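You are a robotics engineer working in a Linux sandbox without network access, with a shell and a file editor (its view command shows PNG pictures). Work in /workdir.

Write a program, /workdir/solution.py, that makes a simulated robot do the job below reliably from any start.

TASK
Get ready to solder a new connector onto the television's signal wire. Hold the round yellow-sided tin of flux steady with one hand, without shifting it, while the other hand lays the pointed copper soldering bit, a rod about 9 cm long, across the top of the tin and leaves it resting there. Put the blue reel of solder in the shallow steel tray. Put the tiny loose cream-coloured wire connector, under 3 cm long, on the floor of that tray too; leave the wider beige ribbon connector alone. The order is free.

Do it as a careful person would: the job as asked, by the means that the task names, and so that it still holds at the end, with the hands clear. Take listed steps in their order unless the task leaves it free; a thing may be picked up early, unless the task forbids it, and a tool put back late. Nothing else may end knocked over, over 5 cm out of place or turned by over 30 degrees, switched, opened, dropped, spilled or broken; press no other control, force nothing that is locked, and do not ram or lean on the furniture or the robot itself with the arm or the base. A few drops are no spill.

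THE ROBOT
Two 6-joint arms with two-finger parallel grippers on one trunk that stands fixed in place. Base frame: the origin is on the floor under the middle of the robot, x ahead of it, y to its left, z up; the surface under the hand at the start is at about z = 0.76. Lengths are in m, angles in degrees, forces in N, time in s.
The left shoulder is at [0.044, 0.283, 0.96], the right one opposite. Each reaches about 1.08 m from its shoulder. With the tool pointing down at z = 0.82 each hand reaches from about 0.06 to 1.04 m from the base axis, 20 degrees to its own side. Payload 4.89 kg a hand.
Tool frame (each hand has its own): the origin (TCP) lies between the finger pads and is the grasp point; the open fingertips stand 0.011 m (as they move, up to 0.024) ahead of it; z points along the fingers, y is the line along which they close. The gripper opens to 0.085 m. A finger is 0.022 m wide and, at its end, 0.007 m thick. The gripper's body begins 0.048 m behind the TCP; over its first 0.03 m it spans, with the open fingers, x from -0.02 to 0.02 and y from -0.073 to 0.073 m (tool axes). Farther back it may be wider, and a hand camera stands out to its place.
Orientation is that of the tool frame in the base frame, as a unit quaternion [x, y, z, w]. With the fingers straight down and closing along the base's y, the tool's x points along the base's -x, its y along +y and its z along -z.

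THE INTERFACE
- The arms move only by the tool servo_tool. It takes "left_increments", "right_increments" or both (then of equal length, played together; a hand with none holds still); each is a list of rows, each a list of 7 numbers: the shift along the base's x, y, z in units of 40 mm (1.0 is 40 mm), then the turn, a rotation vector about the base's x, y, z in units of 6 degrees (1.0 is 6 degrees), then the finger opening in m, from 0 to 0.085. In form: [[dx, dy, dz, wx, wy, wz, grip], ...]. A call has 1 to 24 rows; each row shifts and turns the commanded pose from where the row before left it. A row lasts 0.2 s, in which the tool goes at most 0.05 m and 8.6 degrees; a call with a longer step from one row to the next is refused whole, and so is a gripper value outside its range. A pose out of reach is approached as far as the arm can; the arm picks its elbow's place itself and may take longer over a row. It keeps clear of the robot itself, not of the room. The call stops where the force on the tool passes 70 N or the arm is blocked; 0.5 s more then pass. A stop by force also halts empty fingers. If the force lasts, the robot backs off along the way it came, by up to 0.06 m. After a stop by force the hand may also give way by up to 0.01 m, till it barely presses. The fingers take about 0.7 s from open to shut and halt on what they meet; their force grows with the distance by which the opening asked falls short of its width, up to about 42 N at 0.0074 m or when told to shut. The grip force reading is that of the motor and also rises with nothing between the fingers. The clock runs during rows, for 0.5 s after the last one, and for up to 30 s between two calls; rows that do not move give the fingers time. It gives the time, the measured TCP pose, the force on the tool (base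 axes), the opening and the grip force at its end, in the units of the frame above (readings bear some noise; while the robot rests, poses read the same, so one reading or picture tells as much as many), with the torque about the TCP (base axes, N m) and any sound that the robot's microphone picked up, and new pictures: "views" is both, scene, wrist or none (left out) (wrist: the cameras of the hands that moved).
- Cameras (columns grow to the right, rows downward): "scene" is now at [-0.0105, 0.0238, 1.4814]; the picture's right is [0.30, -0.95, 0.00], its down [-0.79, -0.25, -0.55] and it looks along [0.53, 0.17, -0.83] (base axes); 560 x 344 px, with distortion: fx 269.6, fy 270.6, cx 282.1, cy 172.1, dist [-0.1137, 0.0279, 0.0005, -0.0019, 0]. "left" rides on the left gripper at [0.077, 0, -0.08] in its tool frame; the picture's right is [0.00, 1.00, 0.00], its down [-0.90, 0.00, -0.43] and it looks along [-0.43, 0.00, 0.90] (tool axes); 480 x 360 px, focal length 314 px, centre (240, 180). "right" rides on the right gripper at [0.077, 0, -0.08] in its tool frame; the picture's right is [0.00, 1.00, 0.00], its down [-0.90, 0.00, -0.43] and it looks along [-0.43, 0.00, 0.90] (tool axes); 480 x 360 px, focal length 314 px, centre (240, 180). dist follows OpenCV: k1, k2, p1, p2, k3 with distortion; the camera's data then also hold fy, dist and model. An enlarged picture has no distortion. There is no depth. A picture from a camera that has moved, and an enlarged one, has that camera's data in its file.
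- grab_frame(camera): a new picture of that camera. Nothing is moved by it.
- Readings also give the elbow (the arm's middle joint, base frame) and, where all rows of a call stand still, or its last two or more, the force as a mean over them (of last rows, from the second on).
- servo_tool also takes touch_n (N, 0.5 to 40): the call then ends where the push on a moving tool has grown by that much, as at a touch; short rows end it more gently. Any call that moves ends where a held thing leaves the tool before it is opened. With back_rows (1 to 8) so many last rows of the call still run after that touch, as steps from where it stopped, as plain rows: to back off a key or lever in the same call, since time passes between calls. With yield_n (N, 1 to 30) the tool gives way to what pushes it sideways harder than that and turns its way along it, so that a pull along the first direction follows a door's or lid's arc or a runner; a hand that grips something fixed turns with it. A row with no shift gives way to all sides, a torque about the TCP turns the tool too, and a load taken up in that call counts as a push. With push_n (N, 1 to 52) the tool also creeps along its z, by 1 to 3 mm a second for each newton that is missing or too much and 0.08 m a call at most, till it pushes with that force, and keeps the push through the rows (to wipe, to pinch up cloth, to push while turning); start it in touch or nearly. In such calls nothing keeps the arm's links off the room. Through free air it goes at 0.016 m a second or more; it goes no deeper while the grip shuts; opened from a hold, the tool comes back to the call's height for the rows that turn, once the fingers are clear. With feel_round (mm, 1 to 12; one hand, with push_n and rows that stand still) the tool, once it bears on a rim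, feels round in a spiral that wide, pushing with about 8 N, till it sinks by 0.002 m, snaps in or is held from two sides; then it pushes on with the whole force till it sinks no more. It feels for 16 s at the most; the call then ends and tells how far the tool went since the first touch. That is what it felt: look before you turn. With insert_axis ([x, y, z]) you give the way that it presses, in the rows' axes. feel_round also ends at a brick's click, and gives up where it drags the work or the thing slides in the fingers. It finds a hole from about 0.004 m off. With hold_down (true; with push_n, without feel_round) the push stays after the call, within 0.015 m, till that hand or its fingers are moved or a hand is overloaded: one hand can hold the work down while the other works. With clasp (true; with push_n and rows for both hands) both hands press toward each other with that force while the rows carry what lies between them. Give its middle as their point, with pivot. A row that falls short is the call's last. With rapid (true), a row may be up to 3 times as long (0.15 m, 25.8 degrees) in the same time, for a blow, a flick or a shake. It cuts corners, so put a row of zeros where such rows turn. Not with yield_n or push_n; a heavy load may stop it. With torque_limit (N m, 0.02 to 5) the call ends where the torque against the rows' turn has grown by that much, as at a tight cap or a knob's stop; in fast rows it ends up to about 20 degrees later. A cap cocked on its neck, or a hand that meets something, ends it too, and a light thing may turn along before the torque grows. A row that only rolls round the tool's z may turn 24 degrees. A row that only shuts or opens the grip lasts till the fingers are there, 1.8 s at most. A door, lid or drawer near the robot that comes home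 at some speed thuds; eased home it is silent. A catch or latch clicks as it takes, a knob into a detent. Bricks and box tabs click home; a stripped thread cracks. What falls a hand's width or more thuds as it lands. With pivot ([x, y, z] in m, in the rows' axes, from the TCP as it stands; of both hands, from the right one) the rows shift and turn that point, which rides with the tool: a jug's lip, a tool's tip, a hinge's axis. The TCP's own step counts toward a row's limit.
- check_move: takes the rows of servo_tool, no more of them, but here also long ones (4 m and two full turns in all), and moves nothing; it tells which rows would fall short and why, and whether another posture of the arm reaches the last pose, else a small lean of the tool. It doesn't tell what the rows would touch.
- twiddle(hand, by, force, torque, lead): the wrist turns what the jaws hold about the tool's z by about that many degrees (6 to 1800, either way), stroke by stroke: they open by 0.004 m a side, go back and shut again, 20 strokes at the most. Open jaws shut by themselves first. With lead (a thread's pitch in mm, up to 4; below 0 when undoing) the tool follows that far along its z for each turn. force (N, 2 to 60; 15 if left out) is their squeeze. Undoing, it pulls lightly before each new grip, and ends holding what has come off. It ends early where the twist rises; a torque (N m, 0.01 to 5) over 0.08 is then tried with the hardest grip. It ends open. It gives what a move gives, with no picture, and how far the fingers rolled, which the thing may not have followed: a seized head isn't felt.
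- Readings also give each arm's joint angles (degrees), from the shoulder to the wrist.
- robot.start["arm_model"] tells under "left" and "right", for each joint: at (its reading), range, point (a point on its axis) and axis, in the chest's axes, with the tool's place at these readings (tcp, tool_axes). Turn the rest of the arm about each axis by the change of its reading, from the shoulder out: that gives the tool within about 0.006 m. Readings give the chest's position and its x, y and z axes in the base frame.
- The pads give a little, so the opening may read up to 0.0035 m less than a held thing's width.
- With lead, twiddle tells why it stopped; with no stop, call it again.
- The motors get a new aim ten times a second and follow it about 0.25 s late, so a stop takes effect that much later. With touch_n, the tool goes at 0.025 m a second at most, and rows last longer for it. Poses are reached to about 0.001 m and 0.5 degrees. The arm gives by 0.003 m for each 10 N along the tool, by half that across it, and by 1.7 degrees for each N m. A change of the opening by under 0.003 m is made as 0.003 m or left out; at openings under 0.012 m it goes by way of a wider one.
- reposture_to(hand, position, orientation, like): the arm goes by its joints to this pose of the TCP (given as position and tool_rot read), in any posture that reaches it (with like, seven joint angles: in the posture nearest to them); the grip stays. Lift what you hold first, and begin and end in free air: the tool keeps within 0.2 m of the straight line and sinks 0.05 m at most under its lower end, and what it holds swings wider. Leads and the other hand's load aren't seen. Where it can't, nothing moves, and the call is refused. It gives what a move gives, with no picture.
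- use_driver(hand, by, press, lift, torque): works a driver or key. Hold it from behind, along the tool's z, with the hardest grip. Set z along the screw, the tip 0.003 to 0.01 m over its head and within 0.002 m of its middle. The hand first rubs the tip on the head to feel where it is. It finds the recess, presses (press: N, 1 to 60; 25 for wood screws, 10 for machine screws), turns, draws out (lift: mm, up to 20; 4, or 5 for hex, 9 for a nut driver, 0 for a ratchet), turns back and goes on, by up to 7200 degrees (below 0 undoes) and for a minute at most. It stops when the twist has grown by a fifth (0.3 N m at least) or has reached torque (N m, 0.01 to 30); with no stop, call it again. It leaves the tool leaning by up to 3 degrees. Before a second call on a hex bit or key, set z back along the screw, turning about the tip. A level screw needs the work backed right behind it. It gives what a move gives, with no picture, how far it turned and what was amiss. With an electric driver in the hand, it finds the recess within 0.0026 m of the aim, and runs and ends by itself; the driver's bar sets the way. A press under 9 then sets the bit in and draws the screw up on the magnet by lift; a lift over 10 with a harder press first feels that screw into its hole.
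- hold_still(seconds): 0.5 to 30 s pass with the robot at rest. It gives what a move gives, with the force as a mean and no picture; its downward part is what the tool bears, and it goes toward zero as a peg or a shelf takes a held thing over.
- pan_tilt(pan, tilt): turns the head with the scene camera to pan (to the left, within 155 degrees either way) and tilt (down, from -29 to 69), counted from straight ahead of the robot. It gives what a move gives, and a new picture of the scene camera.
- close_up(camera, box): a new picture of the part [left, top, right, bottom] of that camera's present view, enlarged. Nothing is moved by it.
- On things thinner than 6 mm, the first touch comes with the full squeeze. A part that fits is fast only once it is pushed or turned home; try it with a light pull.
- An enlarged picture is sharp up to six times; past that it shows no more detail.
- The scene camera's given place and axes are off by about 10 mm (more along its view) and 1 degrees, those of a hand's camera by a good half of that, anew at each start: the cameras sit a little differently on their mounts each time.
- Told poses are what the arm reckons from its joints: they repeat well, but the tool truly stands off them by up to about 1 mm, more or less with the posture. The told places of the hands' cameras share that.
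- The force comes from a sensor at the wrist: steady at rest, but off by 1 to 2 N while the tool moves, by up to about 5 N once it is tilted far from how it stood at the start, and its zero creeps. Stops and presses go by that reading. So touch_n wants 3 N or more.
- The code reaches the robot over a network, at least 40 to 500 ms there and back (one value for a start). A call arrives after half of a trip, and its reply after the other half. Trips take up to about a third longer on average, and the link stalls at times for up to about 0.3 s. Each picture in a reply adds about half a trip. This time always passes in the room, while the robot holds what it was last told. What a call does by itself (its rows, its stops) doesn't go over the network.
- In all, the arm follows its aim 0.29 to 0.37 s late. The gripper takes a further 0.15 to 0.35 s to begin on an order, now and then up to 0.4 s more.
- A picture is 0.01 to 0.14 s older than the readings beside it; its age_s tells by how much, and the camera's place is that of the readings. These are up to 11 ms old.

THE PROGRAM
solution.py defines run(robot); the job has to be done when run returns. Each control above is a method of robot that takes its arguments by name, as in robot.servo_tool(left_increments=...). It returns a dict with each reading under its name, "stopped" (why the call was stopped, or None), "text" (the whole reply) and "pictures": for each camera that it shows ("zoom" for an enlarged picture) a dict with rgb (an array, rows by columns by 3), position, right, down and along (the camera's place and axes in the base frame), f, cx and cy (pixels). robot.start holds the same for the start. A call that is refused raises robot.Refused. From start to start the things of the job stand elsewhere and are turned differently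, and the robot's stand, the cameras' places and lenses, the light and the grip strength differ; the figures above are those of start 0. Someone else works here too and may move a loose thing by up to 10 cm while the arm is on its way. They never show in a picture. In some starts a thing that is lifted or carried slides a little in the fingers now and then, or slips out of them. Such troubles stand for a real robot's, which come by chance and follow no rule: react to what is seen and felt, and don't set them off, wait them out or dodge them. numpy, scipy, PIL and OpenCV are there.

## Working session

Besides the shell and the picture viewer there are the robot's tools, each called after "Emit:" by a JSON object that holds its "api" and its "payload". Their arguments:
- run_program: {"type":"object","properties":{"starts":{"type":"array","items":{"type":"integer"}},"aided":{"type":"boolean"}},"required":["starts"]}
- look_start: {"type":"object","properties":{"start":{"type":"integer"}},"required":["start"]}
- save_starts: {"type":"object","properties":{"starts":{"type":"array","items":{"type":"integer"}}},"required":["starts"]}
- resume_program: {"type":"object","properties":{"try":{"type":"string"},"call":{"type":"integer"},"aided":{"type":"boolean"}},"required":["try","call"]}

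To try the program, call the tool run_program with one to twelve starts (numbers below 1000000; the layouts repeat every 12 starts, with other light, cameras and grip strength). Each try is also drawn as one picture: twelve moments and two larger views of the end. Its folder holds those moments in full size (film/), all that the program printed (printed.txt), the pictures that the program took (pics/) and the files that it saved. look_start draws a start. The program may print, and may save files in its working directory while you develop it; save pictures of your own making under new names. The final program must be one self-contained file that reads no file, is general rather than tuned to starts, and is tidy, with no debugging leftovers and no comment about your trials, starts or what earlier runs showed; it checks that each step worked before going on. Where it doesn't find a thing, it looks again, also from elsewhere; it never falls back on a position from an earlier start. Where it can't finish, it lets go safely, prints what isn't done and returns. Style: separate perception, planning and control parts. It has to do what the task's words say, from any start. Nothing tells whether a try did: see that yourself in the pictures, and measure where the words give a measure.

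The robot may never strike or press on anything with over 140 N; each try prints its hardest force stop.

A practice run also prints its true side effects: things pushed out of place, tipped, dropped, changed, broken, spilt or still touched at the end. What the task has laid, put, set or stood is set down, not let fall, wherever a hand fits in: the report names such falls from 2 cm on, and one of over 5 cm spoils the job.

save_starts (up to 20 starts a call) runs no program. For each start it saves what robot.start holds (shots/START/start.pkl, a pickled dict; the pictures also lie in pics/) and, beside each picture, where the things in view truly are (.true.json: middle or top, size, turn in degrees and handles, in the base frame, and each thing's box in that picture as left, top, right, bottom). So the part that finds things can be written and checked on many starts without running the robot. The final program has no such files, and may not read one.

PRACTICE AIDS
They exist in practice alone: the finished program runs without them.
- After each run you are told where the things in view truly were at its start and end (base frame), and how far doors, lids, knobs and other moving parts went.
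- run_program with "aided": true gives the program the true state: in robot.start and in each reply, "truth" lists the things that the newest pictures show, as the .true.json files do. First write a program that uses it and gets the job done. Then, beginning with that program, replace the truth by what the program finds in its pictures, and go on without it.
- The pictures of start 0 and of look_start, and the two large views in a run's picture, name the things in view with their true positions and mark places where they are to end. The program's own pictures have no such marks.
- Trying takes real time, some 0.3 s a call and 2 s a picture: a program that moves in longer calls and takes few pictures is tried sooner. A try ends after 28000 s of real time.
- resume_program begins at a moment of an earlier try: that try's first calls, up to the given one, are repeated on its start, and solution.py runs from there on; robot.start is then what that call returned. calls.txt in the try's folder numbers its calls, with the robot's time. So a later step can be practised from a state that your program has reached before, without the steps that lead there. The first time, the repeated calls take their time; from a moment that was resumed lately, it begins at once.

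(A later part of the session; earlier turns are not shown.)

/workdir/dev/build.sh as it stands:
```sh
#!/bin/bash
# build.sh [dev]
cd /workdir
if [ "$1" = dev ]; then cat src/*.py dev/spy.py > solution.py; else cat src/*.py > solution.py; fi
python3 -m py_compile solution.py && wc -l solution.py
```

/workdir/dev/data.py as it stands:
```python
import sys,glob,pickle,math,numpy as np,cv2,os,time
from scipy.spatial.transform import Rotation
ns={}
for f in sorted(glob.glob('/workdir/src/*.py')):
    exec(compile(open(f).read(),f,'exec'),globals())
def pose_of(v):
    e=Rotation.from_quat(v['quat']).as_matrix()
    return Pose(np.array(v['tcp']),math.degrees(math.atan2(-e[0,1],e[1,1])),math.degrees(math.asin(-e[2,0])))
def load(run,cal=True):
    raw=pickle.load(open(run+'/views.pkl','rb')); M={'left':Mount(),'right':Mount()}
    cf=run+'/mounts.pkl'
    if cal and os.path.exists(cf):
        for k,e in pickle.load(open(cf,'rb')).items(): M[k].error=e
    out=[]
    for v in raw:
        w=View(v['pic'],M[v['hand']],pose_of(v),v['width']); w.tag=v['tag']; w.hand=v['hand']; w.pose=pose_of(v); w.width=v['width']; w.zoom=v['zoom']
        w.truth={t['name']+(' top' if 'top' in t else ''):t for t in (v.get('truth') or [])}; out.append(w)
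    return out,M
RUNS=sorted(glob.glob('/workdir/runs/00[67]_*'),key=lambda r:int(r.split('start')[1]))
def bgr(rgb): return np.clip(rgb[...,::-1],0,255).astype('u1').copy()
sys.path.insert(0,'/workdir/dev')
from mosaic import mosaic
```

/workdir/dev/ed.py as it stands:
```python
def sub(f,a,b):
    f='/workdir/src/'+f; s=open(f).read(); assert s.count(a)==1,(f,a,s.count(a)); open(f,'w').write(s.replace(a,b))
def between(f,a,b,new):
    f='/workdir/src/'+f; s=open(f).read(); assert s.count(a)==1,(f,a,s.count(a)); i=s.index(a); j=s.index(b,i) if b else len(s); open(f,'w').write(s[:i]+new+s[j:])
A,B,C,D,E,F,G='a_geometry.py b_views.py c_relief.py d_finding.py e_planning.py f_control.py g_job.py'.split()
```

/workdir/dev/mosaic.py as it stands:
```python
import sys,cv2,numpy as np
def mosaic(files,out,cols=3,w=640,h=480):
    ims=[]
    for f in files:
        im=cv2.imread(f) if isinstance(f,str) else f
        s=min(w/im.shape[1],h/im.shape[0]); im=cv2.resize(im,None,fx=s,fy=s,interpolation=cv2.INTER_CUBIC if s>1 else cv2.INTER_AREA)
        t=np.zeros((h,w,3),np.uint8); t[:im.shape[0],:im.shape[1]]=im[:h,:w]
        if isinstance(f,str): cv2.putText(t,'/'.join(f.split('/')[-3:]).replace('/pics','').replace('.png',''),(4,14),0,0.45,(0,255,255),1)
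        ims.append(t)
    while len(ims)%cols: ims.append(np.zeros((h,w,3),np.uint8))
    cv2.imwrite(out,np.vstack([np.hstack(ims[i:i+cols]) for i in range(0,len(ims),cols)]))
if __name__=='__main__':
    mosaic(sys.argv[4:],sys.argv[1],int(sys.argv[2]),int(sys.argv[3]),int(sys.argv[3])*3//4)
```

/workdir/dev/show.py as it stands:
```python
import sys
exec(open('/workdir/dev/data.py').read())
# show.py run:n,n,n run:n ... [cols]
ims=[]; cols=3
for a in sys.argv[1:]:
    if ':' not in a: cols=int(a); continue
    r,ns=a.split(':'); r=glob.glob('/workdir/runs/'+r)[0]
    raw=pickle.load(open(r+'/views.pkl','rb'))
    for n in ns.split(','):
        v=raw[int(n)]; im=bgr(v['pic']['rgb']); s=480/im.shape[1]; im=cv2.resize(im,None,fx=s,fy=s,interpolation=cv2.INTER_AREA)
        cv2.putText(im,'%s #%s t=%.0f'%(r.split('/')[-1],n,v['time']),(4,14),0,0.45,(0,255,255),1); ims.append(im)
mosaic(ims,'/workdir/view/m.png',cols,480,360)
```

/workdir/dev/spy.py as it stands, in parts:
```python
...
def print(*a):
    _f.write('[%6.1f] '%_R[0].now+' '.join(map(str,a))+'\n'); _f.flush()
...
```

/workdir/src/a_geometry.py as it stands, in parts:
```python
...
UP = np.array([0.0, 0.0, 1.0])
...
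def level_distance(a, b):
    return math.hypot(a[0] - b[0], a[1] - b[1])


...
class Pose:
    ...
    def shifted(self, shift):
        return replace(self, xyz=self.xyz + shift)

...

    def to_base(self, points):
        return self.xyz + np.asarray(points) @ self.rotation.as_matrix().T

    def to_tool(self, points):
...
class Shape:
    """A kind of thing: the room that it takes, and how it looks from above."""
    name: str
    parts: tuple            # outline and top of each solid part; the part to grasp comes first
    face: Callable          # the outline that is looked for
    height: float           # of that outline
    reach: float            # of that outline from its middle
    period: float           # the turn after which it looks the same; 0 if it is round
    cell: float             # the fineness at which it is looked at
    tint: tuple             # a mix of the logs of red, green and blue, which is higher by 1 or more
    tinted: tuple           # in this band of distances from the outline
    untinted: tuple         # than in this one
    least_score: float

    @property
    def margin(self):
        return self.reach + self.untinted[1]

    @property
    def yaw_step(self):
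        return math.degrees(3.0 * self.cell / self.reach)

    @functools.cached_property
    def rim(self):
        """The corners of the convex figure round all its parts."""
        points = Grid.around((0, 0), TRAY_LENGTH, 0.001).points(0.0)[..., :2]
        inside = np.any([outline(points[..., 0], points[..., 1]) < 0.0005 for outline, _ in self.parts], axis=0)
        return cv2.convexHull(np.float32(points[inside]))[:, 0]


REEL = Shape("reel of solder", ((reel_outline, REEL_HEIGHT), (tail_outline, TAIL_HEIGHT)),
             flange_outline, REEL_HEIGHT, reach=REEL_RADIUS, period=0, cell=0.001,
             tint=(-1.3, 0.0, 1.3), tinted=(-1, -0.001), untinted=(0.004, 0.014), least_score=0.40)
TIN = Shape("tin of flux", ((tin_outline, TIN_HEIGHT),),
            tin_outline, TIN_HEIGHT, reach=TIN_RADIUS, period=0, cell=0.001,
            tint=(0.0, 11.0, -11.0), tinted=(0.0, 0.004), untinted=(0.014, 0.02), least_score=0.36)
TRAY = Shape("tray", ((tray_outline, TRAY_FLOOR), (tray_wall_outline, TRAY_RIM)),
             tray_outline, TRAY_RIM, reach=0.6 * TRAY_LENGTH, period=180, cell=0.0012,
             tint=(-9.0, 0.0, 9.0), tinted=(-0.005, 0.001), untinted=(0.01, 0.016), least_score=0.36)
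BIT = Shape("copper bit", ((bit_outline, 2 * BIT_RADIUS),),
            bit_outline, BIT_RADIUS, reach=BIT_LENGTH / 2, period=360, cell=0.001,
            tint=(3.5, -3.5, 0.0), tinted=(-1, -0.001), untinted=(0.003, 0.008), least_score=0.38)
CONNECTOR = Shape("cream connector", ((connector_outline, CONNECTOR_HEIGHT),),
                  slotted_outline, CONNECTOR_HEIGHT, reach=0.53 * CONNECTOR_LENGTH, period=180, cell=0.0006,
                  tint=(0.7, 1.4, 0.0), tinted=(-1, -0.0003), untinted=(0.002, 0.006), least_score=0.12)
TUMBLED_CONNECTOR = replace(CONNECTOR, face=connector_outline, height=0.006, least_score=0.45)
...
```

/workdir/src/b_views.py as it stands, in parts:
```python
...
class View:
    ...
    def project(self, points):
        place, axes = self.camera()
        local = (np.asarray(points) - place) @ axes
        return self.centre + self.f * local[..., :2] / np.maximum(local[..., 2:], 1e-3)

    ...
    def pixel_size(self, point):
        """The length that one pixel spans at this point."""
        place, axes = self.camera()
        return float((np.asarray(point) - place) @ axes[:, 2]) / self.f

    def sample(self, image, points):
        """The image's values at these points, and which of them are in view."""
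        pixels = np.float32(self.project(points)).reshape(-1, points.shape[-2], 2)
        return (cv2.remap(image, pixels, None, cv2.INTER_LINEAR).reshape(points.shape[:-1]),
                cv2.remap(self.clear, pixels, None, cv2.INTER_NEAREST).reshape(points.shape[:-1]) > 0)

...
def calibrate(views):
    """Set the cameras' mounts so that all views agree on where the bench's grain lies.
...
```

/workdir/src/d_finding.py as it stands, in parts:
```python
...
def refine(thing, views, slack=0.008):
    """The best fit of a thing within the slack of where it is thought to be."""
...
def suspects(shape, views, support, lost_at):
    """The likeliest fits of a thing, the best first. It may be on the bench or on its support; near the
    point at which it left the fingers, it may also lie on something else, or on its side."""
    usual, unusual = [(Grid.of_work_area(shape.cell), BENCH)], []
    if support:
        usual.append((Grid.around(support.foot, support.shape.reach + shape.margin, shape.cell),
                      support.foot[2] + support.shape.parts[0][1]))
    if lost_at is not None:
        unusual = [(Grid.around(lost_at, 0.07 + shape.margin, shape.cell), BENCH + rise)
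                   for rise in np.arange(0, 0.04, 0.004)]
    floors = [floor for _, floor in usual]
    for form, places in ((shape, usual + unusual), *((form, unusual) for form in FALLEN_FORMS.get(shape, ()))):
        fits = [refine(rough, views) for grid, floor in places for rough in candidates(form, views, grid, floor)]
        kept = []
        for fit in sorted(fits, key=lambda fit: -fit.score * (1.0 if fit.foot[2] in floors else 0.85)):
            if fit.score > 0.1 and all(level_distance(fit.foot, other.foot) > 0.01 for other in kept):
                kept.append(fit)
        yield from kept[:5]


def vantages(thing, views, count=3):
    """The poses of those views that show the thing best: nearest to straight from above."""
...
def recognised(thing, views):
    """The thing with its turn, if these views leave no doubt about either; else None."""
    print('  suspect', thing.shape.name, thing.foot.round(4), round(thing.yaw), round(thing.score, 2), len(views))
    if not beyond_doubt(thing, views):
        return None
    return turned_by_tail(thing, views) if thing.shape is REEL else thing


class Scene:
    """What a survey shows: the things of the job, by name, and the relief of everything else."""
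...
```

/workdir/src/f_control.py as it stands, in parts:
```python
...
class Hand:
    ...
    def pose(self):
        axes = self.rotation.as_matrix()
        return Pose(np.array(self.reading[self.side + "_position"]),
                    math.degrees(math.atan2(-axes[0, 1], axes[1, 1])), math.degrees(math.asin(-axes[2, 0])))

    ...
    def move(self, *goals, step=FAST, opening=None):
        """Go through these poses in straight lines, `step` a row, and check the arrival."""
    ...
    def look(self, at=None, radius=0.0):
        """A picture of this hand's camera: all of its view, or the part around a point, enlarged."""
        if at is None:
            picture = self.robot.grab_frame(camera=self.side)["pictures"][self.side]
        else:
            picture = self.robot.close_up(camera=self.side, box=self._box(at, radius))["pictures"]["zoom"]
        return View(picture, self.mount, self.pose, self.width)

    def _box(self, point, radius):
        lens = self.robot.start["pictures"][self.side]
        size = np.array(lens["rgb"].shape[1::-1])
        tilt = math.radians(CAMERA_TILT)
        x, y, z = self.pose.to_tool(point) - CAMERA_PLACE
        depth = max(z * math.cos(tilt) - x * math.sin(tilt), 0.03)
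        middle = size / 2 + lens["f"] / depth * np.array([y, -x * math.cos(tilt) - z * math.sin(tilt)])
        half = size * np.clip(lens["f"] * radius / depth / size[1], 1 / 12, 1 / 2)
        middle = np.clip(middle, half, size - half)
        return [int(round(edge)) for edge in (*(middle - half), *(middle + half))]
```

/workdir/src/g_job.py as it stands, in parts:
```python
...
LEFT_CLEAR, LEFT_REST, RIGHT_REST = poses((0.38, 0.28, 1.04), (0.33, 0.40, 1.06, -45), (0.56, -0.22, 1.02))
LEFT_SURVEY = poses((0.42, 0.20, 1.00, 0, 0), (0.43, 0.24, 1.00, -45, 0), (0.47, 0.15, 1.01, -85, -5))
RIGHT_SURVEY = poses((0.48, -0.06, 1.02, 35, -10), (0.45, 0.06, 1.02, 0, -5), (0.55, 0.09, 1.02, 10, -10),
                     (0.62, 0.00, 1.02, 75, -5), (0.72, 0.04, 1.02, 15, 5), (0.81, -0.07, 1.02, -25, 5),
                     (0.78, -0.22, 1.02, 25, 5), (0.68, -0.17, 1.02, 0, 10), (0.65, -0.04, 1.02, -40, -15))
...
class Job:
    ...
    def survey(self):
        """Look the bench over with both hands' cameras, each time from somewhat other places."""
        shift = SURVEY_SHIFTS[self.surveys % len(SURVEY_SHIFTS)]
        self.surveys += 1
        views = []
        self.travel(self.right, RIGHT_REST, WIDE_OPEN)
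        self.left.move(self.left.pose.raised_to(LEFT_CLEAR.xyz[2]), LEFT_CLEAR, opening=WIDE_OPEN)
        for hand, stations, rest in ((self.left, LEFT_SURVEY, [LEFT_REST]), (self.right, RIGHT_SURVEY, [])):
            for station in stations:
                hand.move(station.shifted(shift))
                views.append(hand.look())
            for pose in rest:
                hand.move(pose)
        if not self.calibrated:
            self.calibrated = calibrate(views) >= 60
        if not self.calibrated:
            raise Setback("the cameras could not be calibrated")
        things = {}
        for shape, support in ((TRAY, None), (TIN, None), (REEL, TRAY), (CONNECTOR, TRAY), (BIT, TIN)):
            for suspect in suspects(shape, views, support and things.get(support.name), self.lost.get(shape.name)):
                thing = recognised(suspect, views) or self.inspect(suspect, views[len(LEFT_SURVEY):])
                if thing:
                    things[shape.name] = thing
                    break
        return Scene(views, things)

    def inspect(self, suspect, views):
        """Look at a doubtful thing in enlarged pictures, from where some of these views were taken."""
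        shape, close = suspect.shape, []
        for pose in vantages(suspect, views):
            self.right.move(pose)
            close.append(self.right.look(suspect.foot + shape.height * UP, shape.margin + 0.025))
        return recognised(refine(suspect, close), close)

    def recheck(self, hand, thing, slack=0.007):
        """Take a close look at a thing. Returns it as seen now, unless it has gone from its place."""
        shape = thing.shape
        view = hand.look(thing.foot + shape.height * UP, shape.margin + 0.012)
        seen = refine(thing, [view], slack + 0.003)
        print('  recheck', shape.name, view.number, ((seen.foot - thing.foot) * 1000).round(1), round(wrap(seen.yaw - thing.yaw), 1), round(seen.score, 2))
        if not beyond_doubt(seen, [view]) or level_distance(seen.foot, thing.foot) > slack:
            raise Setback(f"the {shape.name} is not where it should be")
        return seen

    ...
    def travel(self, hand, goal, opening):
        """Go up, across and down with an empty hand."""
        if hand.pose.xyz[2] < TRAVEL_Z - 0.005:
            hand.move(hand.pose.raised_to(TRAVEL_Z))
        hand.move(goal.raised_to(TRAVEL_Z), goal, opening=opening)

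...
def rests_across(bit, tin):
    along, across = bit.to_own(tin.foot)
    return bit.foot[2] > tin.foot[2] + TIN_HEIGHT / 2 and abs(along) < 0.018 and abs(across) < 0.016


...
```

```bash
cd /workdir && cat > /tmp/t.py <<'EOF'
exec(open('/workdir/dev/data.py').read())
np.set_printoptions(suppress=True,precision=2,linewidth=150)
for r in sorted(glob.glob('/workdir/runs/01[45]_*')):
    M=pickle.load(open(r+'/mounts.pkl','rb'))
    print(r[-11:],*[np.r_[M[k][:3]*1000,np.degrees(M[k][3:])] for k in ('left','right')], [l.split(']')[1].split('[')[1] for l in open(r+'/log.txt') if 'recheck copper' in l][:2])
EOF
python3 /tmp/t.py; grep suspect runs/015_start18/log.txt | head -12; python3 dev/show.py 015_start18:0,1,2,22,23,4
```

```text
014_start12 [ 5.49  0.87  3.55 -0.33 -0.21 -0.32] [ 0.07 -2.05 19.84  0.28 -0.04  0.45] ['0.8 0.8 0. ', '0.6 1.5 0. ']
014_start13 [ 3.21  2.73  4.48 -0.16  0.31 -0.61] [ 0.07 -2.54 -0.95  0.27 -0.25  0.22] ['0.2 0.1 0. ', '0.4 0.6 0. ']
014_start14 [ 7.76 -2.47 -5.05 -0.19  0.06  0.02] [ 0.81 -0.68 -1.24 -0.7  -0.4   0.13] ['1.6 0.2 0. ', '2.  1.4 0. ']
014_start15 [ 6.69 -5.07 -1.24  0.25 -0.68 -0.18] [-0.17  0.16 -5.17  0.55  0.38 -0.01] [' 0.1 -0.4  0. ', '0.1 0.9 0. ']
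014_start16 [-2.12 -4.68 -2.56 -0.25  0.63  0.79] [-0.6   0.63  5.94 -0.01  0.54 -0.04] ['-0.4  1.9  0. ', '-0.8  4.5  0. ']
014_start17 [ 0.62 -1.12 11.96  0.22  0.32  0.26] [-1.15 -3.22 -4.   -0.35  0.39 -0.64] ['-0.5  0.9  0. ', '-1.   2.6  0. ']
015_start18 [ 4.73 -7.73 -0.9  -0.45 -0.48  0.14] [ 2.06  1.98 -9.28 -0.54 -0.24  0.24] ['0.5 4.4 0. ', '0.5 8.5 0. ']
015_start19 [ 2.66 -0.2   4.19  0.09 -0.54  0.21] [  2.8   -3.23 -15.11  -0.5    0.11  -0.78] ['0.3 0.7 0. ', '0.4 2.  0. ']
015_start20 [-2.35  0.48  3.76  0.41 -0.86 -0.22] [ 2.55 -0.78  4.03 -0.03  0.35  0.16] ['0.4 0.2 0. ', '0.5 1.4 0. ']
015_start21 [-1.57 -2.9   3.37 -0.35 -0.01 -0.02] [-3.23  1.2   2.69 -0.2   0.23  0.7 ] ['0.1 1.4 0. ', '-0.4  3.8  0. ']
015_start22 [ 2.2   1.   -3.39 -0.25 -0.36 -0.23] [-1.7   3.28  3.7   0.28 -0.55  0.1 ] ['0.2 0.8 0. ', '0.1 1.6 0. ']
015_start23 [ 3.64  1.22 -8.63  0.74 -0.41  0.13] [ 0.72  5.25  7.26  0.48 -0.17  0.4 ] [' 0.3 -1.4  0. ', ' 0.7 -1.8  0. ']
[  29.4]   suspect tray [ 0.8564 -0.2209  0.76  ] 85 0.58 12
[  29.4]   suspect tin of flux [0.558  0.0388 0.76  ] 0 0.54 12
[  29.4]   suspect reel of solder [0.7205 0.003  0.76  ] 0 0.66 12
[  29.4]   suspect cream connector [ 0.5701 -0.0408  0.76  ] 150 0.37 12
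[  29.4]   suspect copper bit [0.4592 0.119  0.76  ] -90 0.68 12
[ 151.7]   suspect tray [ 0.8565 -0.2209  0.76  ] 85 0.58 12
[ 151.7]   suspect tin of flux [0.5581 0.0386 0.76  ] 0 0.55 12
[ 151.7]   suspect reel of solder [ 0.8582 -0.2099  0.763 ] 0 0.67 12
[ 151.7]   suspect cream connector [ 0.4344 -0.2682  0.76  ] 159 0.2 12
[ 178.4]   suspect cream connector [ 0.4347 -0.2683  0.76  ] 159 0.24 1
[ 178.4]   suspect cream connector [ 0.4188 -0.1631  0.76  ] 13 0.19 12
[ 183.2]   suspect cream connector [ 0.4191 -0.1636  0.76  ] 11 0.19 3
```

View /workdir/view/m.png

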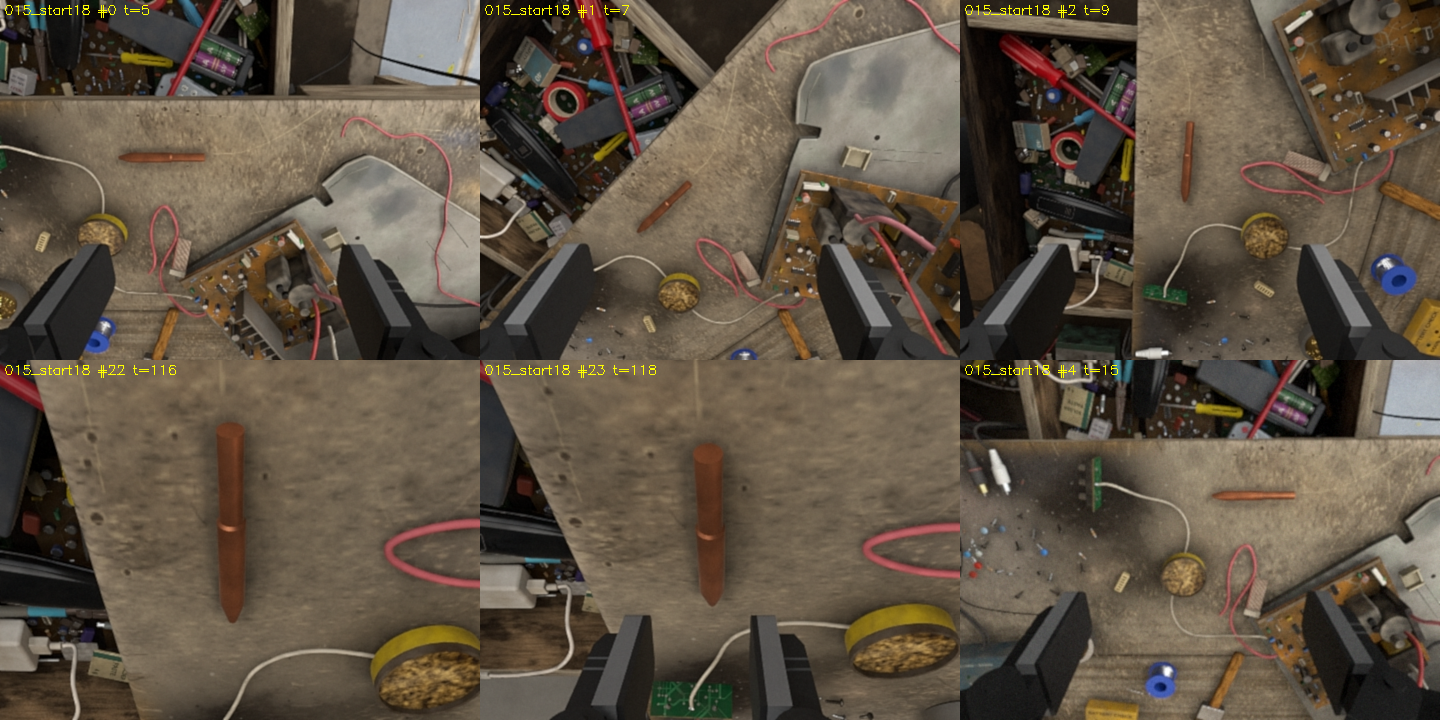

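```bash
cd /workdir && cat > /tmp/t.py <<'EOF'
exec(open('/workdir/dev/data.py').read())
np.set_printoptions(suppress=True,precision=2,linewidth=150)
def pr(M): return ' '.join(str(np.r_[M[k].error[:3]*1000,np.degrees(M[k].error[3:])]) for k in ('left','right'))
for r in ('015_start18','014_start16','015_start21','014_start12'):
    V,M=load('/workdir/runs/'+r); S=V[:12]
    print(r,pr(M))
    L=[v for v in V if v.zoom and v.hand=='left'][:2]; R=[v for v in V if v.zoom and v.hand=='right' and v.pose.xyz[2]>0.85]
    for extra in ([L[0]],L+R):
        for m in M.values(): m.error=np.zeros(6)
        t=time.time(); n=calibrate(S+extra); 
        bit=next(suspects(BIT,S,None,None))
        print('   ',len(extra),n,'%.0fs'%(time.time()-t),pr(M),bit.foot*1000,[((refine(bit,[v],.012).foot-bit.foot)*1000)[:2] for v in L])
EOF
python3 /tmp/t.py
```

```text
015_start18 [ 4.73 -7.73 -0.9  -0.45 -0.48  0.14] [ 2.06  1.98 -9.28 -0.54 -0.24  0.24]
    1 1271 22s [ 3.67 -1.1  -0.96  0.52 -0.33  0.1 ] [ 2.31  1.92 -9.31 -0.55 -0.28  0.24] [459.44 118.84 760.  ] [array([-0.26,  0.81]), array([-0.39,  2.7 ])]
    40 1402 101s [ 3.74 -0.43 -1.3   0.62 -0.35  0.06] [ 2.05  1.89 -9.28 -0.55 -0.24  0.25] [459.4  118.76 760.  ] [array([-0.3 ,  0.65]), array([-0.4 ,  2.25])]
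014_start16 [-2.12 -4.68 -2.56 -0.25  0.63  0.79] [-0.6   0.63  5.94 -0.01  0.54 -0.04]
    1 1356 23s [-0.56 -3.51 -3.51 -0.12  0.38  0.69] [-0.58  0.86  6.03  0.02  0.54 -0.03] [509.29 168.22 760.  ] [array([0. , 1.6]), array([-0.2 ,  3.65])]
    11 1712 38s [-0.37 -2.66 -3.83 -0.    0.34  0.63] [-0.47  1.29  5.99  0.08  0.52 -0.04] [509.35 168.2  760.  ] [array([-0.08,  1.21]), array([-0.22,  2.92])]
015_start21 [-1.57 -2.9   3.37 -0.35 -0.01 -0.02] [-3.23  1.2   2.69 -0.2   0.23  0.7 ]
    1 1242 22s [-1.93 -0.95  3.44 -0.07  0.03  0.02] [-3.17  1.19  2.64 -0.2   0.22  0.71] [460.68 169.81 760.  ] [array([-0.19,  0.39]), array([-0.66,  2.21])]
    11 1347 39s [-1.9  -0.81  3.37 -0.04  0.02  0.03] [-3.4   0.93  2.67 -0.23  0.25  0.71] [460.64 169.78 760.  ] [array([-0.14,  0.39]), array([-0.61,  2.13])]
014_start12 [ 5.49  0.87  3.55 -0.33 -0.21 -0.32] [ 0.07 -2.05 19.84  0.28 -0.04  0.45]
    1 1224 25s [ 4.69 -0.52  3.91 -0.55 -0.1  -0.33] [ 0.14 -2.28 19.82  0.24 -0.05  0.44] [460.17 168.44 760.  ] [array([0.4 , 1.42]), array([0.16, 2.71])]
    11 1337 38s [ 4.65 -0.19  3.88 -0.51 -0.1  -0.33] [-0.09 -2.43 19.83  0.22 -0.02  0.44] [460.16 168.38 760.  ] [array([0.35, 1.29]), array([0.11, 2.46])]
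```

```bash
cd /workdir && grep 'suspect \(copper\|tin\)' runs/015_start22/log.txt | tail -2; python3 dev/show.py 015_start22:82,83,84,85 015_start21:23,24,25,26 4; grep -n 'suspect cream' runs/015_start18/log.txt | sed -n 2,30p | cut -c1-100
```

```text
[ 365.4]   suspect tin of flux [0.5215 0.1277 0.76  ] 0 0.53 12
[ 395.4]   suspect copper bit [0.4523 0.2289 0.76  ] -101 0.62 12
33:[ 151.7]   suspect cream connector [ 0.4344 -0.2682  0.76  ] 159 0.2 12
34:[ 178.4]   suspect cream connector [ 0.4347 -0.2683  0.76  ] 159 0.24 1
35:[ 178.4]   suspect cream connector [ 0.4188 -0.1631  0.76  ] 13 0.19 12
36:[ 183.2]   suspect cream connector [ 0.4191 -0.1636  0.76  ] 11 0.19 3
37:[ 183.2]   suspect cream connector [0.3562 0.3194 0.76  ] 77 0.19 12
38:[ 183.2]   suspect cream connector [0.3562 0.3194 0.76  ] 77 0.0 0
39:[ 183.2]   suspect cream connector [ 0.8421 -0.2491  0.763 ] 71 0.18 12
51:[ 249.0]   suspect cream connector [ 0.4189 -0.1633  0.76  ] 11 0.19 12
52:[ 270.3]   suspect cream connector [ 0.4194 -0.1633  0.76  ] 13 0.21 3
53:[ 270.3]   suspect cream connector [ 0.4342 -0.2681  0.76  ] 161 0.18 12
54:[ 272.2]   suspect cream connector [ 0.4347 -0.2684  0.76  ] 157 0.25 1
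55:[ 272.2]   suspect cream connector [ 0.4406 -0.1863  0.76  ] 9 0.17 12
56:[ 278.0]   suspect cream connector [ 0.4405 -0.186   0.76  ] 6 0.12 3
57:[ 278.0]   suspect cream connector [0.7861 0.0615 0.76  ] 161 0.15 12
58:[ 285.1]   suspect cream connector [0.7868 0.061  0.76  ] 161 0.21 3
59:[ 285.1]   suspect cream connector [ 0.842  -0.2494  0.763 ] 69 0.12 12
60:[ 291.8]   suspect cream connector [ 0.8423 -0.2493  0.763 ] 71 0.35 3
70:[ 345.4]   suspect cream connector [0.3832 0.3893 0.76  ] 88 0.26 12
71:[ 345.4]   suspect cream connector [0.3832 0.3893 0.76  ] 88 0.0 0
72:[ 345.4]   suspect cream connector [ 0.4186 -0.1633  0.76  ] 13 0.2 12
73:[ 375.6]   suspect cream connector [ 0.4191 -0.1638  0.76  ] 11 0.18 3
74:[ 375.6]   suspect cream connector [ 0.4349 -0.2682  0.76  ] 159 0.17 12
75:[ 381.3]   suspect cream connector [ 0.4358 -0.2691  0.76  ] 159 0.19 2
76:[ 381.3]   suspect cream connector [ 0.8419 -0.2493  0.763 ] 69 0.16 12
86:[ 435.5]   suspect cream connector [ 0.4187 -0.1634  0.76  ] 11 0.19 12
87:[ 464.6]   suspect cream connector [ 0.4193 -0.1635  0.76  ] 11 0.19 3
88:[ 464.6]   suspect cream connector [0.3814 0.3968 0.76  ] 84 0.18 12
89:[ 464.6]   suspect cream connector [0.3814 0.3968 0.76  ] 84 0.0 0
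90:[ 464.6]   suspect cream connector [ 0.842  -0.2495  0.763 ] 71 0.17 12
```

View /workdir/view/m.png

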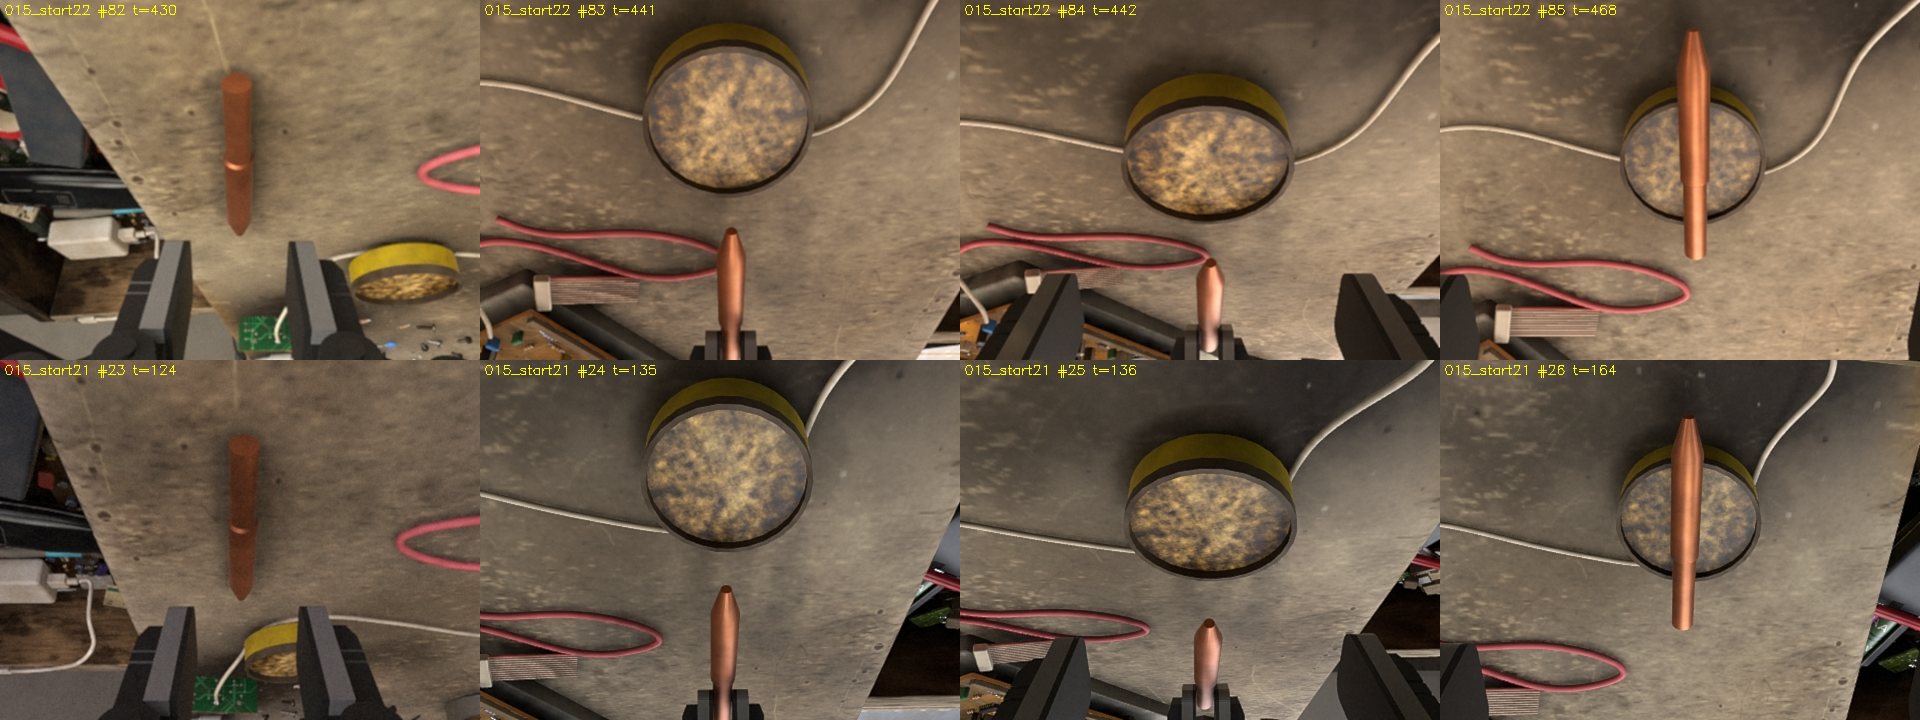

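```bash
cd /workdir && python3 - <<'EOF'
exec(open('/workdir/dev/ed.py').read())
sub(D,'''    """The likeliest fits of a thing, the best first. It may be on the bench or on its support; near the
    point at which it left the fingers, it may also lie on something else, or on its side."""''','''    """For each form that a thing may have, a list of its likeliest fits. It may be on the bench or on its
    support; near the point at which it left the fingers, it may also lie on something else, or on its side."""''')
sub(D,'''            if fit.score > 0.1 and all(level_distance(fit.foot, other.foot) > 0.01 for other in kept):
                kept.append(fit)
        yield from kept[:5]
''','''            if fit.score > form.least_score / 3 and all(level_distance(fit.foot, other.foot) > 0.01 for other in kept):
                kept.append(fit)
        yield kept
''')
sub(A,'least_score=0.12)','least_score=0.09)')
between(G,'''        things = {}
        for shape, support''','    def inspect(','''        things = {}
        for shape, support in ((TRAY, None), (TIN, None), (REEL, TRAY), (CONNECTOR, TRAY), (BIT, TIN)):
            thing = next(filter(None, self.search(shape, views, support and things.get(support.name))), None)
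            if thing:
                things[shape.name] = thing
        return Scene(views, things)

    def search(self, shape, views, support):
        """What becomes of each suspect: first by the survey's views, then by a closer look."""
        for fits in suspects(shape, views, support, self.lost.get(shape.name)):
            yield from (recognised(fit, views) for fit in fits)
            yield from (self.inspect(fit, views[len(LEFT_SURVEY):]) for fit in fits[:4])

''')
sub(G,'(0.47, 0.15, 1.01, -85, -5))','(0.47, 0.15, 1.01, -85, -5),\n                    (0.43, 0.15, 0.92, -90, 15))')
sub(G,'''        for hand, stations, rest in ((self.left, LEFT_SURVEY, [LEFT_REST]), (self.right, RIGHT_SURVEY, [])):
            for station in stations:
                hand.move(station.shifted(shift))
                views.append(hand.look())
            for pose in rest:
                hand.move(pose)
''','''        views = self.left.look_from(station.shifted(shift) for station in LEFT_SURVEY)
        self.left.move(LEFT_CLEAR, LEFT_REST)
        views += self.right.look_from(station.shifted(shift) for station in RIGHT_SURVEY)
''')
sub(G,'''        views = []
        self.travel(self.right, RIGHT_REST''','''        self.travel(self.right, RIGHT_REST''')
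sub(G,'''        shape, close = suspect.shape, []
        for pose in vantages(suspect, views):
            self.right.move(pose)
            close.append(self.right.look(suspect.foot + shape.height * UP, shape.margin + 0.025))
''','''        close = self.right.look_from(vantages(suspect, views), suspect.middle, suspect.shape.margin + 0.025)
''')
sub(F,'''    def _box(self''','''    def look_from(self, stations, at=None, radius=0.0):
        views = []
        for station in stations:
            self.move(station)
            views.append(self.look(at, radius))
        return views

    def _box(self''')
sub(A,'''    def to_base(self, points):
        points = np.asarray(points)
''','''    @property
    def middle(self):
        """Of the outline that is looked for."""
        return self.foot + self.shape.height * UP

    def to_base(self, points):
        points = np.asarray(points)
''')
sub(G,'view = hand.look(thing.foot + shape.height * UP, shape.margin + 0.012)','view = hand.look(thing.middle, shape.margin + 0.012)')
sub(G,'seen = refine(thing, [view], slack + 0.003)','seen = refine(thing, [view], slack + 0.008)')
sub(G,'level_distance(seen.foot, thing.foot) > slack','view.apart(seen.middle, thing.middle) > slack')
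sub(B,'''    def sample(self''','''    def apart(self, a, b):
        """The distance between two points, square to the line of sight."""
        return float(np.linalg.norm(self.project(a) - self.project(b))) * self.pixel_size(a)

    def sample(self''')
sub(G,'abs(along) < 0.018 and abs(across) < 0.016','abs(along) < 0.013 and abs(across) < 0.013')
EOF
dev/build.sh dev; sed -n 1,80p src/g_job.py
```

```text
1288 solution.py


# ======================================================================================
# The job
# ======================================================================================

def poses(*rows):
    return [Pose(np.array(row[:3]), *row[3:]) for row in rows]


LEFT_CLEAR, LEFT_REST, RIGHT_REST = poses((0.38, 0.28, 1.04), (0.33, 0.40, 1.06, -45), (0.56, -0.22, 1.02))
LEFT_SURVEY = poses((0.42, 0.20, 1.00, 0, 0), (0.43, 0.24, 1.00, -45, 0), (0.47, 0.15, 1.01, -85, -5),
                    (0.43, 0.15, 0.92, -90, 15))
RIGHT_SURVEY = poses((0.48, -0.06, 1.02, 35, -10), (0.45, 0.06, 1.02, 0, -5), (0.55, 0.09, 1.02, 10, -10),
                     (0.62, 0.00, 1.02, 75, -5), (0.72, 0.04, 1.02, 15, 5), (0.81, -0.07, 1.02, -25, 5),
                     (0.78, -0.22, 1.02, 25, 5), (0.68, -0.17, 1.02, 0, 10), (0.65, -0.04, 1.02, -40, -15))
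SURVEY_SHIFTS = np.array([[0, 0, 0], [-0.02, -0.03, -0.02], [-0.04, 0.01, 0.01], [0.0, -0.05, 0.02]])
ATTEMPTS = 6


class Job:
    def __init__(self, robot):
        self.robot = robot
        reading = dict(robot.start)
        self.left, self.right = Hand(robot, "left", reading), Hand(robot, "right", reading)
        self.calibrated = False
        self.surveys = 0
        self.scene = None
        self.failed = []
        self.held = {}
        self.lost = {}

    # ---- looking -----------------------------------------------------------------------

    def survey(self):
        """Look the bench over with both hands' cameras, each time from somewhat other places."""
        shift = SURVEY_SHIFTS[self.surveys % len(SURVEY_SHIFTS)]
        self.surveys += 1
        self.travel(self.right, RIGHT_REST, WIDE_OPEN)
        self.left.move(self.left.pose.raised_to(LEFT_CLEAR.xyz[2]), LEFT_CLEAR, opening=WIDE_OPEN)
        views = self.left.look_from(station.shifted(shift) for station in LEFT_SURVEY)
        self.left.move(LEFT_CLEAR, LEFT_REST)
        views += self.right.look_from(station.shifted(shift) for station in RIGHT_SURVEY)
        if not self.calibrated:
            self.calibrated = calibrate(views) >= 60
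        if not self.calibrated:
            raise Setback("the cameras could not be calibrated")
        things = {}
        for shape, support in ((TRAY, None), (TIN, None), (REEL, TRAY), (CONNECTOR, TRAY), (BIT, TIN)):
            thing = next(filter(None, self.search(shape, views, support and things.get(support.name))), None)
            if thing:
                things[shape.name] = thing
        return Scene(views, things)

    def search(self, shape, views, support):
        """What becomes of each suspect: first by the survey's views, then by a closer look."""
        for fits in suspects(shape, views, support, self.lost.get(shape.name)):
            yield from (recognised(fit, views) for fit in fits)
            yield from (self.inspect(fit, views[len(LEFT_SURVEY):]) for fit in fits[:4])

    def inspect(self, suspect, views):
        """Look at a doubtful thing in enlarged pictures, from where some of these views were taken."""
        close = self.right.look_from(vantages(suspect, views), suspect.middle, suspect.shape.margin + 0.025)
        return recognised(refine(suspect, close), close)

    def recheck(self, hand, thing, slack=0.007):
        """Take a close look at a thing. Returns it as seen now, unless it has gone from its place."""
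        shape = thing.shape
        view = hand.look(thing.middle, shape.margin + 0.012)
        seen = refine(thing, [view], slack + 0.008)
        print('  recheck', shape.name, view.number, ((seen.foot - thing.foot) * 1000).round(1), round(wrap(seen.yaw - thing.yaw), 1), round(seen.score, 2))
        if not beyond_doubt(seen, [view]) or view.apart(seen.middle, thing.middle) > slack:
            raise Setback(f"the {shape.name} is not where it should be")
        return seen

    # ---- handling ----------------------------------------------------------------------

    def travel(self, hand, goal, opening):
        """Go up, across and down with an empty hand."""
        if hand.pose.xyz[2] < TRAVEL_Z - 0.005:
```

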